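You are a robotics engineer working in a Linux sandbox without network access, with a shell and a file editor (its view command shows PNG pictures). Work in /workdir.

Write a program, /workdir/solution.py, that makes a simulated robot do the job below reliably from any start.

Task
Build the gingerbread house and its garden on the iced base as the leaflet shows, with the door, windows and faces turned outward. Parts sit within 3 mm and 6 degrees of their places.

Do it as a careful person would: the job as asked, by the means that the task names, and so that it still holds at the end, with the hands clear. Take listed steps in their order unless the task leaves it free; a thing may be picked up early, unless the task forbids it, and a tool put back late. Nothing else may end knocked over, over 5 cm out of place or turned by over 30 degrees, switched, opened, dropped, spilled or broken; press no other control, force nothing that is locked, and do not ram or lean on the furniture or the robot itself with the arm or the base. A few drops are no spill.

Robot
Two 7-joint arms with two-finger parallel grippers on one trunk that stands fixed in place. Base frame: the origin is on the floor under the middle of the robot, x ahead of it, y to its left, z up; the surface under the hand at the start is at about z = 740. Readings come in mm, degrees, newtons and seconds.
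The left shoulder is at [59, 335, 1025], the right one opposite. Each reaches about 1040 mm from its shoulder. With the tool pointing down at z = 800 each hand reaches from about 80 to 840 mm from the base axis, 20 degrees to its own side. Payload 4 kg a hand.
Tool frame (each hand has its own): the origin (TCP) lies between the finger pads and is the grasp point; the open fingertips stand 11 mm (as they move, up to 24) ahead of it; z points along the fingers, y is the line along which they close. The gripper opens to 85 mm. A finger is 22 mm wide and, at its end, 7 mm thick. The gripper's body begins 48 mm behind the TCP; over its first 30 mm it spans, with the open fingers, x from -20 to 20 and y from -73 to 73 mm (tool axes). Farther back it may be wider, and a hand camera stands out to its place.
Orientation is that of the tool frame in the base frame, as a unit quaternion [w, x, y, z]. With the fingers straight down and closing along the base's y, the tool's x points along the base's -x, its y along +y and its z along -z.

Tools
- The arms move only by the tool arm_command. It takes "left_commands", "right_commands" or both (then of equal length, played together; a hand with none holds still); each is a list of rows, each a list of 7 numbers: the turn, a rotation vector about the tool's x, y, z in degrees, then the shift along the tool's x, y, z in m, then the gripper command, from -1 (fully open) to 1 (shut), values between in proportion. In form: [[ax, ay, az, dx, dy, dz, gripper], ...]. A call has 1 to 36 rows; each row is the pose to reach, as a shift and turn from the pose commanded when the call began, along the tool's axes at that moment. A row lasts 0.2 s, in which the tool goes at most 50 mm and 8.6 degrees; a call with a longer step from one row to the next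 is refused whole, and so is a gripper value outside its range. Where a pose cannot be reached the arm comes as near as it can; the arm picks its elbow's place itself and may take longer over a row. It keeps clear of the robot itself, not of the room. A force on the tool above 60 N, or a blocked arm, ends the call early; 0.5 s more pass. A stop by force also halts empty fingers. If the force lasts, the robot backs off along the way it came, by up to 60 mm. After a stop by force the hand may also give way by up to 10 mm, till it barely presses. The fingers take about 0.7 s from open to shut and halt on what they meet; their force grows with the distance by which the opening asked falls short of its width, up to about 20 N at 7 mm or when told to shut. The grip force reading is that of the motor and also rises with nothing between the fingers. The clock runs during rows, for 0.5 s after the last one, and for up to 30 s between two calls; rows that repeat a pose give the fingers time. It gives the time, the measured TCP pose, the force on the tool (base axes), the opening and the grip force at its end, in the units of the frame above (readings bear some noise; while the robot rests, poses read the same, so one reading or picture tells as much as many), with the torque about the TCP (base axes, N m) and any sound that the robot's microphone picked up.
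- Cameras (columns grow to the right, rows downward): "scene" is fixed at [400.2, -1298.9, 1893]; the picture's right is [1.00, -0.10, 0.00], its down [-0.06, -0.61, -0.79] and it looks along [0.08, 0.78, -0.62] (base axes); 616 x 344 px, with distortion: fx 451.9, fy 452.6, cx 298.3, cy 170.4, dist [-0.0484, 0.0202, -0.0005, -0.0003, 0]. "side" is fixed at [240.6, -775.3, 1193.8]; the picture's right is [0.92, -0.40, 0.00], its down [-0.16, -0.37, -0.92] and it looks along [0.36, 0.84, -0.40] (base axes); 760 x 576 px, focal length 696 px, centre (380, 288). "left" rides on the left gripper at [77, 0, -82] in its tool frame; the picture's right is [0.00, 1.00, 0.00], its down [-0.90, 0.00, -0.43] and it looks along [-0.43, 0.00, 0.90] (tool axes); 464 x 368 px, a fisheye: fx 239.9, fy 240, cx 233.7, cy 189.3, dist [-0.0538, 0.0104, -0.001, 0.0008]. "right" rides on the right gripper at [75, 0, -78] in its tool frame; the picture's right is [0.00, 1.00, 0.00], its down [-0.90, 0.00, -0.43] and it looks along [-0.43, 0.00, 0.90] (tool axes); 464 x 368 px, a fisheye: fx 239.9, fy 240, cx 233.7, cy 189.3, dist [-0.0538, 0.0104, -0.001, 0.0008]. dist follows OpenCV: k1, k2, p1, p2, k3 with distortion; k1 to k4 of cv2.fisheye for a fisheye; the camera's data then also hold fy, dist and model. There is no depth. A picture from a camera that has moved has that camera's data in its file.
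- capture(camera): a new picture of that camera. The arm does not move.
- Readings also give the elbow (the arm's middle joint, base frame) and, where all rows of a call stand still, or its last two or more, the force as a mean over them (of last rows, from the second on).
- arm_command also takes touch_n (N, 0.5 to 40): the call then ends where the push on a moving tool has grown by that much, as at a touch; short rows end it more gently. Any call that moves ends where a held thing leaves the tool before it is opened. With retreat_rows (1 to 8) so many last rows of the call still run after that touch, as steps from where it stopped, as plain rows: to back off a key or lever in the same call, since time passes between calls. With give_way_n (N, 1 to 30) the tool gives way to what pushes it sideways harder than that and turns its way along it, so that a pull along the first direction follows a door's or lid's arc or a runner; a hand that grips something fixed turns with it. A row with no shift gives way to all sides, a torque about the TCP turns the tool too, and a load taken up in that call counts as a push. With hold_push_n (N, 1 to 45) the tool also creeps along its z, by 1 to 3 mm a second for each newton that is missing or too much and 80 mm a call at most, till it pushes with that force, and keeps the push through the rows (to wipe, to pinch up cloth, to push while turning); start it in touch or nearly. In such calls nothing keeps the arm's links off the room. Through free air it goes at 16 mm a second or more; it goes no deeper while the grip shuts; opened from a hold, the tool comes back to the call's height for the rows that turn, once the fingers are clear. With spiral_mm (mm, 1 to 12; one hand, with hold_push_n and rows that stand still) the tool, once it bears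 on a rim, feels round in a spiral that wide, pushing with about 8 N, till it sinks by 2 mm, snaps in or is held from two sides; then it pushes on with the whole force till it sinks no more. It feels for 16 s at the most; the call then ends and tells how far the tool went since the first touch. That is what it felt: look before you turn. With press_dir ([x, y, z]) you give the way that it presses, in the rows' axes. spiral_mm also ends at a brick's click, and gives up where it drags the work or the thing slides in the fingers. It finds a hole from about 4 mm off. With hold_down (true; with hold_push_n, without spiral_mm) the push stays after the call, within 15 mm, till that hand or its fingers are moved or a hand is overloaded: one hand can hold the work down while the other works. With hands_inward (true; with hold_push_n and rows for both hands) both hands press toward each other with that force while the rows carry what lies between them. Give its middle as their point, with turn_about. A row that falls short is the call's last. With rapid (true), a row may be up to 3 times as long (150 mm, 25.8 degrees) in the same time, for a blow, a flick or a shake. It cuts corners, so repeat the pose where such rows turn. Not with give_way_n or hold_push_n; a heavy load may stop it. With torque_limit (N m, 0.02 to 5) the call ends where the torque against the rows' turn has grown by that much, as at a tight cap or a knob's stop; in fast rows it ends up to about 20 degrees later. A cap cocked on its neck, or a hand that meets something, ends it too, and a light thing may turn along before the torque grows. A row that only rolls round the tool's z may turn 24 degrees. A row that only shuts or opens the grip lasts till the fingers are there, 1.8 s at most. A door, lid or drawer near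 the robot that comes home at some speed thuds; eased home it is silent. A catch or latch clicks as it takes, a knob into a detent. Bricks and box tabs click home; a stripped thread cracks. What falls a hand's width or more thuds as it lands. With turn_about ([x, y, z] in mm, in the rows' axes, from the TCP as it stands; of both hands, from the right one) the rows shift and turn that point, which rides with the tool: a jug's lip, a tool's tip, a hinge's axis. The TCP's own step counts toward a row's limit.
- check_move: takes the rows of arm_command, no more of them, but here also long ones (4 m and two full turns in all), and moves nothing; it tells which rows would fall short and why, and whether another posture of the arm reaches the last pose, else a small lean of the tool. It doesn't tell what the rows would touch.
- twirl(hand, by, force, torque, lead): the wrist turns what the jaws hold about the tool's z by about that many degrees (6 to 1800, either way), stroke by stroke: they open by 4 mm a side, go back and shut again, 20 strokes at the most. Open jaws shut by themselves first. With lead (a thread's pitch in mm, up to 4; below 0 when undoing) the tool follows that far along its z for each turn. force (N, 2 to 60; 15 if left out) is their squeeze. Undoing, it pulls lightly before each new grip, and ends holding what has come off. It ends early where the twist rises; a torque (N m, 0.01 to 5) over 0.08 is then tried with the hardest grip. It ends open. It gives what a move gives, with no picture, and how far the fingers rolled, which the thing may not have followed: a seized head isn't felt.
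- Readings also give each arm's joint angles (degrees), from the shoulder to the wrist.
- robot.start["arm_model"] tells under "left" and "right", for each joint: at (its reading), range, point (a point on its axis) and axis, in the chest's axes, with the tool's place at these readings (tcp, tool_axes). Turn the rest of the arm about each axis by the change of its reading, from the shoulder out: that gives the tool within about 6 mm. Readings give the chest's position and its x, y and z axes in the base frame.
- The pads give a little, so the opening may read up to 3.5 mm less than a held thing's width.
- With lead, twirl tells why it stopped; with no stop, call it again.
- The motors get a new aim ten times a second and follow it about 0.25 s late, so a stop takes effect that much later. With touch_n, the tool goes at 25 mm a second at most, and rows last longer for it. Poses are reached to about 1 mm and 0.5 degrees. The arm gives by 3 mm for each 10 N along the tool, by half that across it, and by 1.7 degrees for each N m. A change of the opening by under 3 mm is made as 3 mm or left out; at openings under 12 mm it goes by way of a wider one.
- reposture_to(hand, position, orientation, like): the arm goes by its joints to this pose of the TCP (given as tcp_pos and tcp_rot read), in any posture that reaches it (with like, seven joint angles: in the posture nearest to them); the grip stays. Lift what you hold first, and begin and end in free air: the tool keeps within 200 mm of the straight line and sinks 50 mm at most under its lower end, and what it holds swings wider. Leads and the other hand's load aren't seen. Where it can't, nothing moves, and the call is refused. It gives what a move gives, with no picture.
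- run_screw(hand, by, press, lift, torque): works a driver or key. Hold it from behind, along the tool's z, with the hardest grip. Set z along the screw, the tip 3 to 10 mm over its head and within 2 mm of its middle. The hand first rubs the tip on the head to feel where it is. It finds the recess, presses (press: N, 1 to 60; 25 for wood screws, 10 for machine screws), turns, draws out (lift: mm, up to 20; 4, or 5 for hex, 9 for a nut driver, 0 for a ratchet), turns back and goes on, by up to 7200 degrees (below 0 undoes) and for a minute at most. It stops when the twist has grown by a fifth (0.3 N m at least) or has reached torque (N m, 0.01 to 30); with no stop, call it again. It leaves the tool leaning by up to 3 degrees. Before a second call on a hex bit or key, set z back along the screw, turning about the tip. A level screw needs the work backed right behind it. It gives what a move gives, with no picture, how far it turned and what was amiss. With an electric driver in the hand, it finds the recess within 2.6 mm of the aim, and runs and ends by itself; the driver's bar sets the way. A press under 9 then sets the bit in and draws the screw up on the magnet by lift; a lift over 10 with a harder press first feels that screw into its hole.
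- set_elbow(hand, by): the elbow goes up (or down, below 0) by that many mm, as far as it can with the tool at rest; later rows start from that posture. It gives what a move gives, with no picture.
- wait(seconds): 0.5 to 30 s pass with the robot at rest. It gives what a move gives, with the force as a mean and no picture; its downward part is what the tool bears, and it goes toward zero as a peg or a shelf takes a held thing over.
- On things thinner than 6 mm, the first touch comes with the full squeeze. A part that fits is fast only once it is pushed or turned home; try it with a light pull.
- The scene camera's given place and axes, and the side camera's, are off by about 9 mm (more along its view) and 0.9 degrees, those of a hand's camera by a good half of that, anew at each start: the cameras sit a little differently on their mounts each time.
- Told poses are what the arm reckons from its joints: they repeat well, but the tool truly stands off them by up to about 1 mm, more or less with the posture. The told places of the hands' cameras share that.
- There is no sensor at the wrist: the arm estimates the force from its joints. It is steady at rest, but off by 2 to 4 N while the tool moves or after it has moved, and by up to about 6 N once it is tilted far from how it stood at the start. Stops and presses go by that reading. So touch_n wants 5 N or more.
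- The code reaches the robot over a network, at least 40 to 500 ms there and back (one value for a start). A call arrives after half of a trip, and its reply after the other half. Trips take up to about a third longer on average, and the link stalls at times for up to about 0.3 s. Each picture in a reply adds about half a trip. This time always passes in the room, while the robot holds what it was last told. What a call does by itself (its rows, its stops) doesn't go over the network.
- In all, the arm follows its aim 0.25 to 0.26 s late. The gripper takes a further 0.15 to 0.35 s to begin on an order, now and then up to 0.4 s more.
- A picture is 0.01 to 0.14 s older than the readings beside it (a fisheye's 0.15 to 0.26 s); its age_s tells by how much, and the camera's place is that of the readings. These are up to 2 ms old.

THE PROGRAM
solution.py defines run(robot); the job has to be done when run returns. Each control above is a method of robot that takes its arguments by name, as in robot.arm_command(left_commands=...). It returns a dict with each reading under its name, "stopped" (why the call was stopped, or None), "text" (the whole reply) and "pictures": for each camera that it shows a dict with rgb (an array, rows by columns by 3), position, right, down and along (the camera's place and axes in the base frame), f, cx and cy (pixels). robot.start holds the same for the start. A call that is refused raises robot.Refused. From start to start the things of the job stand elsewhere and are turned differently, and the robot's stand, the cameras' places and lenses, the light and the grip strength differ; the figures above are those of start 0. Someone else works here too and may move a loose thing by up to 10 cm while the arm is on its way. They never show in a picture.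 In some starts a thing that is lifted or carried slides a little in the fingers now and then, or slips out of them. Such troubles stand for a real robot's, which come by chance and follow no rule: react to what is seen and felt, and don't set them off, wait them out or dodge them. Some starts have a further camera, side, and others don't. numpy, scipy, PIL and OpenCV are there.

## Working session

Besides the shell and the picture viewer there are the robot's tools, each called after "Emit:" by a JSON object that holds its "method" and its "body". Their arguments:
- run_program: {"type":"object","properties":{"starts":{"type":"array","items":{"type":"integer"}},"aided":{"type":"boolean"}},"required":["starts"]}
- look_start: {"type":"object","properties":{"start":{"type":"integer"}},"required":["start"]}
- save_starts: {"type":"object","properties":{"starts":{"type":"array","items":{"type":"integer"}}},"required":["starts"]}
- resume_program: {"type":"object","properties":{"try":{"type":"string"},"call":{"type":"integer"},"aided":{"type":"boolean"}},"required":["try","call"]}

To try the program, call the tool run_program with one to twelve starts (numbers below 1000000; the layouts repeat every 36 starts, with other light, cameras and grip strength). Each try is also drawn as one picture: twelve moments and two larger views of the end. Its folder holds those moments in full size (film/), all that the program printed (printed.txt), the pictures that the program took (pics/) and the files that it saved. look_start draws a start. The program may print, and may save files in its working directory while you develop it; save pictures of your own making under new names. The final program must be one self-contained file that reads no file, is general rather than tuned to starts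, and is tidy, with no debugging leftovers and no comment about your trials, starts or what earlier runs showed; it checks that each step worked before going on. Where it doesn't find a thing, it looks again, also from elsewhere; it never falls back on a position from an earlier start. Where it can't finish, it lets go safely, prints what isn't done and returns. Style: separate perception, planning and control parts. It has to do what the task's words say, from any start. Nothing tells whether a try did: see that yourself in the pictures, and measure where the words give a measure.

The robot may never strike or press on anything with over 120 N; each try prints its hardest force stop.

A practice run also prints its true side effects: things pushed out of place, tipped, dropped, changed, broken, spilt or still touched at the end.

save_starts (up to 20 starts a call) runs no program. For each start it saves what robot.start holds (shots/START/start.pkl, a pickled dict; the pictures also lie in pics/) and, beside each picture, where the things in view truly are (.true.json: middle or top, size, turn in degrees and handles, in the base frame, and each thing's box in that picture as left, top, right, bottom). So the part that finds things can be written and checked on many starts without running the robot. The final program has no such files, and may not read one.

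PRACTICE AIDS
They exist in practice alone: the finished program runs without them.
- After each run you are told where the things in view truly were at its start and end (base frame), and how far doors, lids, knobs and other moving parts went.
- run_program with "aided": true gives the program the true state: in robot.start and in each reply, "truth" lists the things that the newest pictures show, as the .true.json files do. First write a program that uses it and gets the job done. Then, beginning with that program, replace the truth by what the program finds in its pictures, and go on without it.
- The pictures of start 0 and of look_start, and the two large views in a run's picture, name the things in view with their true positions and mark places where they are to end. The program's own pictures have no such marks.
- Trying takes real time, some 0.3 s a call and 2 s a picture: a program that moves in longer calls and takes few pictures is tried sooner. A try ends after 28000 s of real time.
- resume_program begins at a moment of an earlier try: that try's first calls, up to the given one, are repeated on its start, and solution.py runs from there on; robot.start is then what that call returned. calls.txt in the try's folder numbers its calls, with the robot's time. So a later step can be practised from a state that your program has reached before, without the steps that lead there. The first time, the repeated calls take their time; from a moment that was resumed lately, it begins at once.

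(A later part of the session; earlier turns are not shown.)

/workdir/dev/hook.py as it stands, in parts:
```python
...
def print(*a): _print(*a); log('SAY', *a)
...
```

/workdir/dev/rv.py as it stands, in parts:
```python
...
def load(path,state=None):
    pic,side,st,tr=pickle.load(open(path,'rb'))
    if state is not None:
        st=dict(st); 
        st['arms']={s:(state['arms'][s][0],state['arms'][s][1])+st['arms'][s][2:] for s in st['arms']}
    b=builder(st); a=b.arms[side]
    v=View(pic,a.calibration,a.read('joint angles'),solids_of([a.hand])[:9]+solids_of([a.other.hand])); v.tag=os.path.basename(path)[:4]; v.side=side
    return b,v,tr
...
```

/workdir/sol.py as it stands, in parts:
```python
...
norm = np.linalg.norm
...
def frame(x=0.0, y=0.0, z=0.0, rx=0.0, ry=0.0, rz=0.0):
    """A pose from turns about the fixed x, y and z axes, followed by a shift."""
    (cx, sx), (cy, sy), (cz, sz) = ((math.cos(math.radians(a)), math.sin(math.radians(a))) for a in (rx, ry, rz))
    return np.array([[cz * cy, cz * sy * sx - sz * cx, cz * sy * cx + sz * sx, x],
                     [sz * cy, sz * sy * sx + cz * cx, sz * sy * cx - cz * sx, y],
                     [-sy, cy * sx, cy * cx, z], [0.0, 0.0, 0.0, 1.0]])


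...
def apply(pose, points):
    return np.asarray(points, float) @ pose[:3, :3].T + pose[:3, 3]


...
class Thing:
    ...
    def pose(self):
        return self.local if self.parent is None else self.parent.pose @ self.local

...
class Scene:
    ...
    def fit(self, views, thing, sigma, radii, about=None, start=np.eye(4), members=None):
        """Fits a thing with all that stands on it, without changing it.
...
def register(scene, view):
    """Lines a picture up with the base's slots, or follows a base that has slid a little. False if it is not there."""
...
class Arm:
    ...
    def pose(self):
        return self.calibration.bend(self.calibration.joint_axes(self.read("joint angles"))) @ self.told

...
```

```bash
cd /workdir; cat dev/hook.py dev/mock.py dev/mock_extra.py dev/t33.py dev/ed.py dev/sm.sh dev/lg.sh dev/res.sh dev/m_res.py dev/m_all.py dev/build.py
```

```text
import pickle, sys, traceback, time, os
np.set_printoptions(precision=2, suppress=True, linewidth=200)
_log = open('log.txt', 'a')
def log(*a): _log.write(' '.join(map(str, a)) + '\n'); _log.flush()
class _Robot:
    def __init__(s, r, n=0): s.r = r; s.start = r.start; s.Refused = r.Refused; s.n = n; s.truth = {}; s.npic = 0; s.t = r.start.get('time_s', 0)
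    def __getattr__(s, name):
        f = getattr(s.r, name)
        def call(**kw):
            s.n += 1
            rep = f(**kw)
            s.t = rep.get('time_s', s.t)
            if name == 'capture': s.pic = rep['pictures'][kw['camera']]; s.truth = rep.get('truth', [])
            txt = rep.get('text', '')
            snd = [l for l in txt.split('\n') if 'sound' in l.lower() or 'crash' in l or 'thud' in l]
            if rep.get('stopped') or snd: log('   !! call', s.n, name, rep.get('stopped'), snd)
            if rep.get('stopped'): log('      text:', txt[:700].replace('\n', ' | '))
            return rep
        return call
G = {}
def _state(b):
    return dict(things={t.name: (t.local.copy(), getattr(t.parent, 'name', None) or getattr(t.parent, 'side', None)) for t in b.scene},
                arms={s: (a.calibration.values.copy(), a.calibration.table_colour, a.aim, a.asked, a.load and a.load.name) for s, a in b.arms.items()},
                filled=dict(b.filled), readings={k: v for k, v in b.arms['left'].readings.items() if k not in ('pictures', 'truth')}, n=G['r'].n)
def _restore(b, st):
    for n, (l, p) in st['things'].items():
        b.scene[n].local = l; b.scene[n].parent = b.arms.get(p) or b.scene.things.get(p)
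    for s, (v, c, aim, asked, load) in st['arms'].items():
        a = b.arms[s]; a.calibration.values = v; a.calibration.table_colour = c; a.aim = aim; a.asked = asked; a.load = b.scene.things.get(load)
    b.filled = dict(st['filled'])
def _wrap(cls, name, before=None, after=None):
    f = getattr(cls, name) if isinstance(cls, type) else cls[name]
    def g(*a, **k):
        if before: before(*a, **k)
        r = f(*a, **k)
        if after: after(r, *a, **k)
        return r
    if isinstance(cls, type): setattr(cls, name, g)
    else: cls[name] = g
def _after_look(v, arm):
    r = G['r']; r.npic += 1; v.tag = 'v%03d' % r.n
    pickle.dump((r.pic, arm.side, _state(G['b']), r.truth), open(v.tag + '.pkl', 'wb'))
    log('  look', v.tag, arm.side, 't', r.t)
_wrap(Arm, 'look', after=_after_look)
def _after_fit(f, scene, views, thing, sigma, radii, about=None, start=None, members=None):
    if sys._getframe(2).f_code.co_name in ('measure', 'sight', 'confirm') or (members and sigma is STEADY):
        log('    fit', thing.name, len(views), f.step, '%d/%d' % (f.hits, f.count))
_wrap(Scene, 'fit', after=_after_fit)
def _after_follow(r, arm, poses, stride=42.0, **o):
    e = to_step(inverse(poses[-1]) @ arm.pose)
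    log('  move', G['r'].n, arm.side, poses[-1][:3, 3], 'err', e, 'F', arm.read('ft_force'), 'w', arm.opening, arm.read('finger_force'), 'j', np.round(arm.read('joint angles')).astype(int), 'tw %.0f' % arm.twist, 't', G['r'].t, r or '')
_wrap(Arm, 'follow', after=_after_follow)
_wrap(Arm, 'grip', after=lambda r, arm, w: log('  grip', G['r'].n, arm.side, w, arm.opening, arm.read('finger_force')))
_wrap(globals(), 'calibrate', after=lambda r, views, scene, level: log('  cal', level, np.array(r), scene['base'].pose[:3, 3], round(heading(scene['base'].pose), 2), round(slant(scene['base'].pose), 2), *['\n     %s' % a.calibration.values for a in G['b'].arms.values()]))
_wrap(globals(), 'locate', after=lambda r, scene, views, t: log('  locate', t.name, r, t.pose[:3, 3], round(heading(t.pose), 1)))
_wrap(globals(), 'find_stick', after=lambda r, scene, views: log('  stick', None if r is None else (r[:3, 3], round(heading(r), 1), round(slant(r), 1))))
def _true(part, pose=None):
    tr = G['r'].truth; pose = part.pose if pose is None else pose
    if not tr: return ''
    B = [t for t in tr if 'iced' in t['name']]
    if B: G['bo'] = (np.array(B[0]['centre']) - apply(G['b'].base.pose, BASE.middle)) * (1, 1, 0)
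    c = apply(pose, part.model.middle); t = min(tr, key=lambda t: norm(np.array(t['centre']) - c))
    return 'true %s %s dyaw %.1f tilt %s' % (t['name'][-8:], pose[:3, :3].T @ (np.array(t['centre']) - c - G.get('bo', 0)), (t['yaw'] - heading(pose) + 45) % 90 - 45, t['tilt'])
_wrap(globals(), 'measure', after=lambda r, scene, view, part, sigma, about=None: log('    measured', r, part.name, _true(part)))
_wrap(globals(), 'measure_edge_on', before=lambda scene, view, part, *a: G.update(p0=part.pose), after=lambda r, scene, view, part, *a: log('    slid', to_step(inverse(G['p0']) @ part.pose)[:3], _true(part)))
def _before_pick(b, p):
    pickle.dump(_state(b), open('s%03d.pkl' % G['r'].n, 'wb'))
    log('PICK', p.part.name, p.side, 'call', G['r'].n, 'cost %.1f' % p.cost, 'lean', p.lean, 'hold', to_step(p.hold.tool @ FINGERS_DOWN), 'cpu %.0f' % time.process_time())
_wrap(Builder, 'pick', before=_before_pick)
def _after_check(r, b, plan):
    part = plan.pick.part; goal = b.base.pose @ plan.goal
    log('  DONE', plan.place.name, 'est err', to_step(inverse(goal) @ part.pose), _true(part, goal))
_wrap(Builder, 'put', before=lambda b, plan, parent: (log('PUT', plan.place.name, 'call', G['r'].n)))
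_wrap(Builder, 'check', after=_after_check)
_print = print
def print(*a): _print(*a); log('SAY', *a)
def begin(robot, state=None):
    st = pickle.load(open(state, 'rb')) if state else None
    G['r'] = r = _Robot(robot, st['n'] if st else 0)
    if st: r.start = {**st['readings'], **robot.start}
    G['b'] = b = Builder(r)
    if st: _restore(b, st)
    return b
def run(robot):
    t0 = time.time()
    try: main(robot)
    except Exception: log(traceback.format_exc()); _print(traceback.format_exc()[-150:])
    log('END sim', G['r'].t, 'pics', G['r'].npic, 'cpu %.0f' % time.process_time())
    pickle.dump(_state(G['b']), open('end.pkl', 'wb'))
def old_slots(b):
    b.base.local = b.base.local @ frame(1.4)
    for t in b.scene:
        if t.parent is b.base: t.local = frame(-1.4) @ t.local
    b.filled = {k: (n, frame(-1.4) @ g) for k, (n, g) in b.filled.items()}
    for rack, contents in RACK_CONTENTS.items():
        for n, m, p in contents:
            if m is CANE and b.scene[n].parent is b.scene[rack]: b.scene[n].local = p
"""offline dry run with perfect perception: python -m dev.mock LAYOUTS  (runs sol.py + hook in /tmp/mock)"""
import sys, os, time, pickle, types
from dev.plan import fullscene
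import numpy as np
os.makedirs('/tmp/mock', exist_ok=True)
def dry(s):
    true = fullscene(s); st = pickle.load(open(f'/workdir/shots/{s}/start.pkl', 'rb'))
    d = '/tmp/mock/%d' % s; os.makedirs(d, exist_ok=True); os.chdir(d); open('log.txt', 'w').close()
    M = types.ModuleType('m'); g = M.__dict__
    exec(compile(open('/workdir/sol.py').read(), '/workdir/sol.py', 'exec'), g)
    notes = []
    def note(t):
        if t not in notes: notes.append(t)
    class Robot:
        class Refused(Exception): pass
        def __init__(r):
            r.start = {k: v for k, v in st.items() if k != 'pictures'}; r.rd = dict(r.start); r.t = 0; r.n = 0
            r.pose = {h: M.make_pose(M.Rotation.from_quat(np.roll(st[h + '_tcp_rot'], -1)).as_matrix(), st[h + '_tcp_pos']) for h in ('left', 'right')}
        def arm_command(r, **kw):
            h = 'left' if 'left_commands' in kw else 'right'; rows = np.array(kw[h + '_commands']); assert 1 <= len(rows) <= 36
            p0 = prev = r.pose[h]; sg = 1 if h == 'left' else -1; j = list(r.rd[h + '_joint angles']); b = g['G']['b']; arm = b.arms[h]; r.n += 1
            w = (1 - rows[-1, 6]) * 42.5; cloud = b.scene.cloud(without=[arm.load])
            for row in rows:
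                p = p0 @ M.from_step(np.r_[row[3:6] * 1000, row[:3]]); dist, ang = M.gap(prev, p); prev = p
                if dist > 50 or ang > 8.6: raise r.Refused('step')
                reach, bend, tw = M.posture(h, p); j[6] = sg * (tw + 360 * round((sg * j[6] - tw) / 360))
                if reach > 734 or abs(j[6]) > 168 or bend > 118: note('LIMIT@%s' % r.what)
                if dist > 8 and M.clearance(M.hand_boxes(w), p, cloud) < 0.3: note('HIT@%s' % r.what)
            r.pose[h] = prev; r.t += 0.2 * len(rows) + 0.7
            r.rd.update({h + '_tcp_pos': list(prev[:3, 3]), h + '_tcp_rot': list(np.roll(M.Rotation.from_matrix(prev[:3, :3]).as_quat(), 1)), h + '_joint angles': j,
                         h + '_gripper_width': w, h + '_finger_force': 3.0, 'stopped': None, 'time_s': r.t, 'text': ''})
            return dict(r.rd)
    robot = Robot(); robot.what = 'survey'; pics = [0]
    def look(arm): pics[0] += 1
    names = {'roof0': 'first roof', 'roof1': 'second roof', 'stick': 'peppermint stick'}
    def survey(b):
        for t in true:
            if t.parent is None: b.scene[names.get(t.name, t.name)].local = t.pose
        if b.stick.pose[0, 3] > 0: b.stick.local = g['MOCK_STICK'](b) if 'MOCK_STICK' in g else b.stick.local
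    M.Arm.look = look; M.Builder.survey = survey; M.Builder.sight = lambda b, v, p: True
    M.register = M.measure = M.confirm = M.locate = lambda *a, **k: True
    M.measure_edge_on = lambda *a, **k: None
    if os.path.exists('/workdir/dev/mock_extra.py'): exec(open('/workdir/dev/mock_extra.py').read(), dict(globals(), M=M, g=g, true=true, layout=s, note=note))
    exec(compile(open('/workdir/dev/hook.py').read().replace("_wrap(Arm, 'look', after=_after_look)", '').replace("pickle.dump(_state(b), open('s%03d.pkl' % G['r'].n, 'wb'))", ''), 'hook', 'exec'), g)
    g['_print'] = lambda *a: note(' '.join(map(str, a)))
    g['_wrap'](M.Builder, 'pick', before=lambda b, p: setattr(robot, 'what', p.part.name))
    g['main'] = lambda r: g['begin'](r).build()
    t0 = time.process_time(); M.run(robot)
    print('%2d' % s, 'filled', len(g['G']['b'].filled), 'calls', robot.n, 'pics', pics[0], 'cpu %.0f' % (time.process_time() - t0), notes, flush=True)
    os.chdir('/workdir')
if __name__ == '__main__':
    for s in sys.argv[1:]: dry(int(s))
def _survey(b):
    names = {'roof0': 'first roof', 'roof1': 'second roof', 'stick': 'peppermint stick'}
    if not hasattr(b, 'seen'):
        b.seen = 1
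        for t in true:
            if t.parent is None: b.scene[names.get(t.name, t.name)].local = t.pose
M.Builder.survey = _survey
_sb = M.Builder.slide_base
def _slide(b, shift):
    note('slide %s' % shift[:2].round()); _sb(b, shift)
    on = M.margin(M.BASE, b.base.pose, b.stick.pose[None, :3, 3]) < 0
    if on: b.stick.local = M.shifted(b.stick.pose, shift)
    b.base.local = M.shifted(b.base.pose, shift)
M.Builder.slide_base = _slide
_pp = M.parking_place
def _park(*a): note('park'); return _pp(*a)
M.parking_place = _park
M.Scene.fit = lambda *a, **k: M.Fit()
from dev.rv import *
import sys
SIG=(2,2,10,0.4,3,0.3)
for d in sorted(glob.glob('runs/035*')+glob.glob('runs/038*')+glob.glob('runs/039*')):
    print(d); first={}
    for p in sorted(glob.glob(d+'/v*.pkl')):
        pic,side,st,tr=pickle.load(open(p,'rb')); name=st['arms'][side][4]
        if not name or any(k in name for k in ('roof','stick','cane')): continue
        b,v,tr=load(p); a=b.arms[side]; t=a.load
        if '039' not in d:
            b.base.local=b.base.local@frame(1.4)
            for x in b.scene:
                if x.parent is b.base: x.local=frame(-1.4)@x.local
        register(b.scene,v)
        t.local=first.setdefault(name,t.local)
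        c=apply(t.pose,t.model.middle); T=min(tr,key=lambda x:norm(np.array(x['centre'])-c)); e=t.pose[:3,:3].T@(np.array(T['centre'])-c)
        out=[]
        for rise in (0,12,30):
            f=b.scene.fit([v],t,SIG,(6,3,2),t.pose@frame(*t.model.middle),start=frame(*(t.pose[:3,2]*rise)))
            out.append('%5.1f %2d/%2d'%(rise+f.step[2],f.hits,f.count))
        print(' ',p[-8:-4],'%-15s'%name,'h %3.0f'%(t.pose[2,3]-756),'true',e.round(0),T['tilt'],'|',' | '.join(out))
def sub(f,a,b):
    f='/workdir/src/'+{1:'1_geometry',2:'2_kit',3:'3_perception',4:'4_planning',5:'5_control',6:'6_job'}[f]+'.py'
    s=open(f).read(); assert s.count(a)==1,(f,a,s.count(a)); open(f,'w').write(s.replace(a,b))
#!/bin/bash
# summary of runs: sm.sh RUN [pattern]
for d in runs/$1*; do echo "== $d"; grep -E "${2:-DONE|SAY|END|Trouble|Setback|Error|!!}" $d/log.txt | sed -e 's/  */ /g' -e 's/\[ /[/g' -e 's/; the commanded.*//' -e 's/the force on the tool changed by as much as was asked/touch/' | cut -c1-${W:-140}; done
#!/bin/bash
# condensed log: lg.sh run [from-pattern] [lines]
sed -n "/${2:-PICK}/,\$p" runs/$1*/log.txt | grep -v -E "text:|!! call|${X:-zzz}" | sed -e 's/ j \[.*\] tw/ tw/' -e 's/  */ /g' -e 's/\[ /[/g' -e 's/ t [0-9.]*//' -e 's/stopped in row \([0-9]*\).*/STOP\1/' -e 's/-0\. /0 /g' -e 's/0\. /0 /g' | cut -c1-${W:-150} | head -${3:-60}
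#!/bin/bash
# res.sh RUN CALL [python body]: builds a solution that resumes from a pickled state
d=$(ls -d /workdir/runs/$1* | head -1); f=$(printf "$d/s%03d.pkl" $2); ls $f || exit 1
cat > /workdir/dev/m_res.py <<E
def main(robot):
    b = begin(robot, '$f')
    ${3:-b.survey = lambda: None; b.build()}
E
cd /workdir && python dev/build.py dev/hook.py dev/m_res.py && python -c "import solution"
def main(robot):
    b = begin(robot, '/workdir/runs/039_start5/s044.pkl')
    arm=b.arms['left']
    def tb():
        arm.look(); log('BASE',[(t['centre'],t['yaw'],t['tilt']) for t in G['r'].truth if 'iced' in t['name']])
    for push,sh in ((8,(-30,0,0)),(14,(0,-30,0)),(20,(-30,0,0)),(14,(30,30,0))):
        p=apply(b.base.pose,(10,25,fingertip(40)))
        arm.travel(tool_pose('left',p+UP*10,-UP,arm.twist),b.scene,40.0); tb()
        arm.shift([-UP*14],2.5,touch_n=6)
        arm.send([np.zeros(6)]*5,hold_push_n=push); log('F',arm.read('ft_force'),arm.told[:3,3]); arm.aim=arm.told
        arm.shift([np.array(sh)],5,hold_push_n=push); arm.aim=arm.told
        arm.shift([UP*30],8)
        tb(); t=[t for t in G['r'].truth if 'iced' in t['name']][0]; b.base.local=frame(*t['centre'][:2],756,rz=t['yaw'])
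def main(robot):
    begin(robot).build()
import glob,sys
src=''.join(open(f).read() for f in sorted(glob.glob('/workdir/src/[0-9]*.py')))
open('/workdir/sol.py','w').write(src)
if len(sys.argv)>1:
    open('/workdir/solution.py','w').write(src+''.join('\n\n'+open(f).read() for f in sys.argv[1:] if f!='final'))
```

```bash
cd /workdir; python dev/build.py; cat dev/rv.py dev/plan.py; python -m dev.t33 2>&1 | grep -E "runs|tree|man|fence" | cut -c1-120
```

```text
"""replay helpers: load views pickled by the hook"""
from dev.tp import *
import glob, os
class _R:
    def __init__(s,start): s.start=start
def builder(st):
    b=Builder(_R(st['readings']))
    for n,(l,p) in st['things'].items():
        if n in b.scene.things:
            b.scene[n].local=l; b.scene[n].parent=b.arms.get(p) or b.scene.things.get(p)
    for s,(v,c,aim,asked,load) in st['arms'].items():
        a=b.arms[s]; a.calibration.values=v; a.calibration.table_colour=c; a.aim=aim; a.asked=asked; a.load=b.scene.things.get(load)
    b.filled=dict(st['filled'])
    return b
def load(path,state=None):
    pic,side,st,tr=pickle.load(open(path,'rb'))
    if state is not None:
        st=dict(st); 
        st['arms']={s:(state['arms'][s][0],state['arms'][s][1])+st['arms'][s][2:] for s in st['arms']}
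    b=builder(st); a=b.arms[side]
    v=View(pic,a.calibration,a.read('joint angles'),solids_of([a.hand])[:9]+solids_of([a.other.hand])); v.tag=os.path.basename(path)[:4]; v.side=side
    return b,v,tr
def endviews(run):
    st=pickle.load(open(run+'/end.pkl','rb')); b=builder(st); vs=[]
    for p in sorted(glob.glob(run+'/v*.pkl')):
        pic,side,s,tr=pickle.load(open(p,'rb')); a=b.arms[side]; a.readings.update(s['readings'])
        v=View(pic,a.calibration,a.read('joint angles'),solids_of([a.hand])[:9]+solids_of([a.other.hand])); v.tag=os.path.basename(p)[:4]; v.side=side; vs.append(v)
    return b,vs
from dev.rv import *
def fullscene(s):
    """true scene with leaflet, tilted base from the start pictures"""
    p=f'/workdir/shots/{s}/scene.pkl'
    sc=truescene(s); T=truth(s)
    if not os.path.exists(p):
        st=pickle.load(open(f'shots/{s}/start.pkl','rb')); C=cals(st)
        vs=[mkview(st['pictures'][h],st,h,C) for h in ('left','right')]
        L=sc.add(Thing('leaflet',LEAFLET,NOWHERE)); locate(sc,vs,L); B=sc['base'].pose
        if named(T,'base')[0]['tilt']:
            n=sum((sc.fit([v],sc['base'],(15,15,8,4,4,3),(14,8,5,3,2)).change@B)[:3,2] for v in vs); n=unit(n)
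            t=named(T,'base')[0]; B=turned(shifted(B,(0,0,t['centre'][2]-748)),unit(np.cross(UP,n))*t['tilt'],B[:3,3])
        pickle.dump((L.pose,B),open(p,'wb'))
    Lp,B=pickle.load(open(p,'rb')); sc.add(Thing('leaflet',LEAFLET,Lp)); sc['base'].local=B
    st=named(T,'stick'); sc['stick'].local=frame(*st[0]['centre'],rz=st[0]['yaw']+90) if st else NOWHERE
    return sc
def planview(sc,title,extra=()):
    im=np.full((400,560,3),110,np.uint8); P=lambda p:(int(280-p[1]/2),int(400-(p[0]-150)/2))
    for t in sc:
        col={BASE:(255,255,255),RACK:(230,200,100),ROOF:(150,80,20),STICK:(255,0,0),LEAFLET:(180,180,255)}.get(t.model,(90,40,0))
        for p in apply(t.pose,t.model.cloud): cv2.circle(im,P(p),2,col,-1)
    B=sc['base'].pose
    for f in apply(B,SLOTS.features.vectors[:,0]): cv2.circle(im,P(f),1,(0,0,0),-1)
    if slant(B)>.5: cv2.arrowedLine(im,P(B[:3,3]),P(B[:3,3]+unit(B[:3,2]*(1,1,0))*120),(0,0,255),2)
    for pts,c in extra: cv2.polylines(im,[np.array([P(p) for p in pts])],True,c,2)
    cv2.line(im,P((250,560)),P((250,-560)),(0,0,0),1); cv2.putText(im,title,(3,20),0,0.7,(255,255,0),2)
    return im
if __name__=='__main__':
    import sys
    ims=[]
    for s in map(int,sys.argv[1:]):
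        sc=fullscene(s); ims.append(planview(sc,'%d t%.0f'%(s,slant(sc['base'].pose))))
    sv('a',grid(ims,3))
runs/035_start55
runs/035_start57
  v149 gingerbread man h  23 true [-1.  1. -0.] 0 |   3.1 34/48 |   2.9 32/48 |  32.2 12/19
  v152 gingerbread man h  -0 true [-1.  1.  1.] 0 |   2.6 29/42 |  10.7 22/44 |  31.3 14/19
  v166 snowman         h  22 true [-2.  2. -0.] 0 |   4.6 23/30 |  15.7 11/24 |  31.6 10/17
  v169 snowman         h  -0 true [-2.  2. -0.] 0 |   2.7 15/24 |  12.0 15/26 |  29.5  6/17
  v186 forked tree     h  20 true [-2.  2.  2.] 0 |  16.2 39/45 |  19.1 39/45 |  32.4 31/35
  v189 forked tree     h  -0 true [-2.  2.  1.] 1 |  24.9 31/41 |  19.2 40/45 |  36.6 25/31
  v241 first fence     h  21 true [-1.  1.  1.] 0 |   0.2 36/37 |   0.3 36/37 |  30.0 10/15
  v244 first fence     h  -0 true [-1.  2.  1.] 0 |  -0.9 26/27 |  -0.9 25/25 |  30.2  6/11
  v260 second fence    h  22 true [0. 1. 1.] 0 |  -0.1 41/46 |  -0.1 41/43 |   9.0 34/44
  v263 second fence    h   1 true [-4.  1.  5.] 9 |   3.8 30/34 |   3.0 38/39 |   4.8 25/40
  v265 second fence    h  15 true [-4.  2.  5.] 10 |   3.2 34/39 |   6.4 36/43 |   5.8 30/42
  v268 second fence    h  -1 true [-6.  1.  9.] 15 |  10.3 28/39 |   7.3 36/46 |  11.6 23/38
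  v270 second fence    h  14 true [-6.  1.  9.] 15 |   9.9 27/37 |   9.0 28/43 |  13.5 20/38
  v273 second fence    h  -3 true [-6.  1. 13.] 17 |   9.4 17/33 |  10.7 31/45 |  16.6 33/39
runs/035_start58
runs/038_start57
  v320 pointed tree    h  86 true [2. 1. 1.] 1 |   8.1 32/43 |  27.0 27/37 |  35.3 27/32
  v323 pointed tree    h   0 true [ 2.  2. -0.] 1 |   2.0 27/29 |   4.9 26/27 |  20.0 14/19
runs/039_start19
runs/039_start22
runs/039_start5
```

```bash
cd /workdir; python -m dev.plan 0 12 17 4 20 | tail -12
```

```text
(no output)
```

View /workdir/v/a.png

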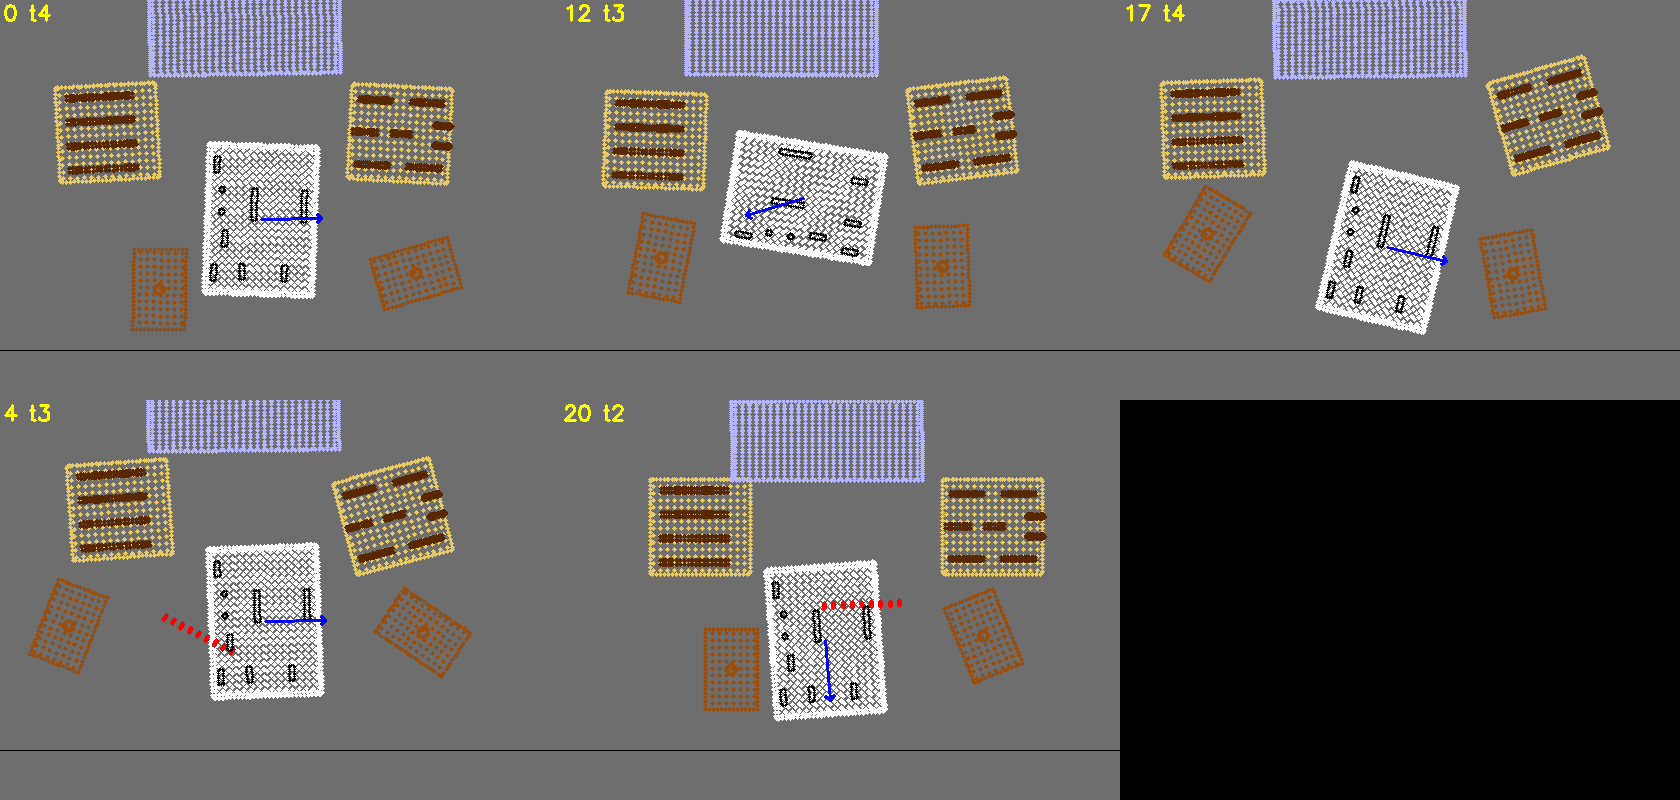

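```bash
cd /workdir; cat > dev/t34.py <<'E'
from dev.rv import *
import sys
LOOSE=(2,2,10,0.4,3,0.3); TIGHT=(2,2,1,0.4,1,0.3)
for d in sorted(glob.glob('runs/03[3-9]*')):
    first={}
    for p in sorted(glob.glob(d+'/v*.pkl')):
        pic,side,st,tr=pickle.load(open(p,'rb')); name=st['arms'][side][4]
        if not name or any(k in name for k in ('roof','stick','cane')) or not tr: continue
        b,v,tr=load(p); a=b.arms[side]; t=a.load
        if '039' not in d:
            b.base.local=b.base.local@frame(1.4)
            for x in b.scene:
                if x.parent is b.base: x.local=frame(-1.4)@x.local
        register(b.scene,v)
        new=name not in first
        t.local=first.setdefault(name,t.local)
        if new: continue
        c=apply(t.pose,t.model.middle); T=min(tr,key=lambda x:norm(np.array(x['centre'])-c)); e=t.pose[:3,:3].T@(np.array(T['centre'])-c)
        ab=t.pose@frame(*t.model.middle)
        f0=b.scene.fit([v],t,TIGHT,(4,2),ab); out=['%4.1f %2d/%2d'%(f0.step[2],f0.hits,f0.count)]
        for rise in (0,10):
            f=b.scene.fit([v],t,LOOSE,(6,3,2),ab,start=frame(*(t.pose[:3,2]*rise)))
            out.append('%5.1f %2d/%2d'%(rise+f.step[2],f.hits,f.count))
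        print(d[6:8],d[-2:],p[-7:-4],'%-9s'%name[:9],'h %3.0f'%(t.pose[2,3]-756),'%3.0f'%e[2],T['tilt'],'|',' | '.join(out))
E
python -m dev.t34 2>&1 | cut -c1-90
```

```text
35 55 038 door gabl h   9   4 1 | -0.0 65/78 |  -0.4 61/74 |   2.9 71/82
35 55 040 door gabl h  18   3 1 | -0.0 64/78 |   0.2 68/82 |   1.8 69/82
35 55 043 door gabl h   6   6 2 | -0.0 51/63 |   0.1 51/65 |   2.3 57/77
35 55 045 door gabl h  14   6 2 |  0.0 55/74 |   0.9 56/75 |   4.1 62/81
35 55 048 door gabl h   4   7 3 | -0.1 53/66 |  -4.7 44/56 |  -0.9 49/61
35 55 050 door gabl h  12   7 3 | -0.1 54/67 |  -1.8 53/67 |   3.2 54/81
35 55 053 door gabl h  -8   8 0 | -0.1 55/64 |  -1.6 58/71 |   8.8 60/64
35 55 070 window ga h   0   1 1 |  0.0 59/66 |   1.0 56/64 |   3.0 61/69
35 55 088 front wal h  -0   0 0 | -0.2 15/22 |  -0.7 18/26 |  -0.2 17/26
35 55 090 front wal h  56  -0 0 | -0.1 35/46 |   0.4 34/45 |   0.8 33/43
35 55 093 front wal h  31   6 0 |  0.8 33/37 |   4.8 32/38 |   5.3 32/38
35 55 095 front wal h  39   6 1 |  0.8 35/42 |   5.5 33/44 |   6.2 32/44
35 55 098 front wal h  27  10 1 |  1.0 33/38 |   8.8 31/32 |   9.4 32/32
35 55 100 front wal h  37   9 1 |  1.2 36/43 |   8.7 30/40 |   9.7 31/44
35 55 103 front wal h  24  13 1 |  1.0 26/41 |  11.1 29/35 |  12.2 29/38
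35 55 105 front wal h  34  13 1 |  1.1 25/43 |  12.0 32/47 |  13.6 30/45
35 55 108 front wal h  21  15 0 |  0.6 23/38 |  12.4 29/29 |  13.2 28/30
35 55 110 front wal h  34  15 0 |  0.7 23/42 |  13.9 29/44 |  14.9 28/42
35 55 113 front wal h  16  21 1 |  0.1 22/39 |  18.7 24/28 |  19.3 25/28
35 57 038 door gabl h  -0   0 1 |  0.1 54/56 |   0.2 55/56 |   0.3 55/56
35 57 054 window ga h   1   1 1 | -0.1 57/59 |  -0.2 55/58 |  -0.2 63/68
35 57 070 front wal h  -0   0 0 | -0.0  9/17 |  -1.3  9/16 |   8.3 12/22
35 57 094 rear wall h   0  -0 0 | -0.3 19/19 |  -1.9 19/19 |  -1.0 19/19
35 57 152 gingerbre h  -0   1 0 |  1.1 28/42 |   2.6 29/42 |   6.9 17/41
35 57 169 snowman   h  -0  -0 0 |  0.9 14/24 |   2.7 15/24 |  11.4 14/24
35 57 189 forked tr h  -0   1 1 |  0.3 26/45 |  24.9 31/41 |  18.8 40/45
35 57 244 first fen h  -0   1 0 | -0.3 26/27 |  -0.9 26/27 |  -1.1 26/27
35 57 263 second fe h   1   5 9 |  0.5 22/32 |   3.8 30/34 |   3.0 40/41
35 57 265 second fe h  15   5 10 |  0.2 23/36 |   3.2 34/39 |   3.2 45/50
35 57 268 second fe h  -1   9 15 |  0.5 18/29 |  10.3 28/39 |   7.9 31/39
35 57 270 second fe h  14   9 15 |  0.3 22/36 |   9.9 27/37 |   9.0 28/45
35 57 273 second fe h  -3  13 17 |  0.5 16/30 |   9.4 17/33 |  10.9 28/45
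35 58 041 door gabl h  11   2 1 |  1.2 48/57 |   2.0 48/55 |   2.5 47/54
35 58 043 door gabl h  23   2 1 |  0.7 47/56 |   1.7 49/55 |   2.6 45/54
35 58 046 door gabl h   9   3 1 |  1.7 50/61 |   3.2 47/54 |   3.3 47/54
35 58 048 door gabl h  21   3 1 |  1.5 50/60 |   3.3 47/54 |   3.3 47/54
35 58 051 door gabl h   8   5 0 |  0.3 48/56 |   5.5 51/55 |   5.6 51/55
35 58 053 door gabl h  18   4 0 |  0.3 47/57 |   5.2 48/53 |   5.4 48/54
35 58 056 door gabl h   6   6 1 |  0.4 47/56 |   6.7 49/57 |   6.7 50/56
35 58 058 door gabl h  17   6 1 |  0.4 46/55 |   6.8 52/57 |   7.0 50/55
35 58 061 door gabl h  -6   7 0 |  0.3 46/54 |   3.0 58/59 |   7.3 54/54
35 58 082 window ga h   0   1 1 | -0.1 51/55 |  -0.9 51/55 |   1.0 53/62
35 58 099 front wal h   0  -0 0 | -0.0 12/21 |  -2.1 13/23 |   6.8 10/18
35 58 116 rear wall h  -0   0 0 | -0.3 17/22 |   0.7 13/21 |   1.8 11/19
38 57 323 pointed t h   0  -0 1 |  0.1 26/29 |   2.0 27/29 |   4.4 26/27
39 19 091 door gabl h  -0   0 0 |  0.5 31/34 |   0.8 48/53 |   2.7 48/57
39 19 093 door gabl h  -7   7 0 |  0.2 26/32 |   7.2 50/51 |   7.2 49/51
39 19 096 door gabl h -19  20 1 |  0.2 19/32 |  16.6 24/32 |  22.4 38/43
39 19 098 door gabl h -21  21 1 |  0.2 16/32 |  19.7 23/30 |  26.5 32/38
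39 19 101 door gabl h -35  36 1 |  0.2 10/30 |  15.5 10/34 |  33.6 18/37
39 19 103 door gabl h -32  36 1 |  0.0  9/28 |  16.9  8/34 |  22.5  8/34
39 19 106 door gabl h -35  36 1 |  0.3  9/31 |  18.7  9/32 |  38.4 24/26
39 19 108 door gabl h -28  36 1 |  0.1  8/28 |  16.7 14/34 |  36.4 18/37
39 19 111 door gabl h -35  35 1 |  0.6 13/33 |  27.8 18/32 |  35.5 21/29
39 19 113 door gabl h -29  35 1 |  0.4 11/30 |  32.0 17/35 |  37.6 23/31
39 19 116 door gabl h -35  36 1 |  0.6 13/39 |  25.1 13/30 |  35.1 17/25
39 22 070 door gabl h  -0   0 0 |  0.0 59/64 |  -0.1 59/64 |  -0.7 66/74
39 22 087 window ga h   0   0 0 |  0.3 52/65 |   0.4 50/63 |   7.2 51/76
39 22 102 front wal h   0   1 1 |  0.2 15/27 |   0.4 15/26 |   6.3 12/26
39 22 123 rear wall h  -0   0 0 |  0.6 19/22 |   2.6 21/22 |   4.3 16/18
```

```bash
cd /workdir; cat dev/crop.py; F=1 python -m dev.crop "forked tree" 70 035_start57:189 035_start57:186 2>&1 | tail -3
```

```text
"""crop.py name half run:tag ... : crops around a thing, with its axis ends / features"""
from dev.rv import *
import sys
name=sys.argv[1].replace('_',' '); H=int(sys.argv[2]); ims=[]
for a in sys.argv[3:]:
    run,tag=a.split(':'); d=glob.glob('runs/%s*'%run)[0]
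    b,v,tr=load('%s/v%03d.pkl'%(d,int(tag))); t=b.arms[v.side].load if name=='held' else b.scene[name]
    S=max(2,240//H); im=up(v.rgb.astype(np.uint8),S); c=(v.project(apply(t.pose,t.model.middle))*S).astype(int)
    if os.environ.get('LAB'): im=up(labim(v),S)
    if os.environ.get('F'): draw(v,b.scene,[t],S,im=im)
    im=cv2.copyMakeBorder(im,*[H*S]*4,cv2.BORDER_CONSTANT)[c[1]:c[1]+2*H*S,c[0]:c[0]+2*H*S].copy()
    cv2.putText(im,a,(3,20),0,.6,(255,255,0),2); ims.append(im)
sv('a',grid(ims,min(4,len(ims))))
```

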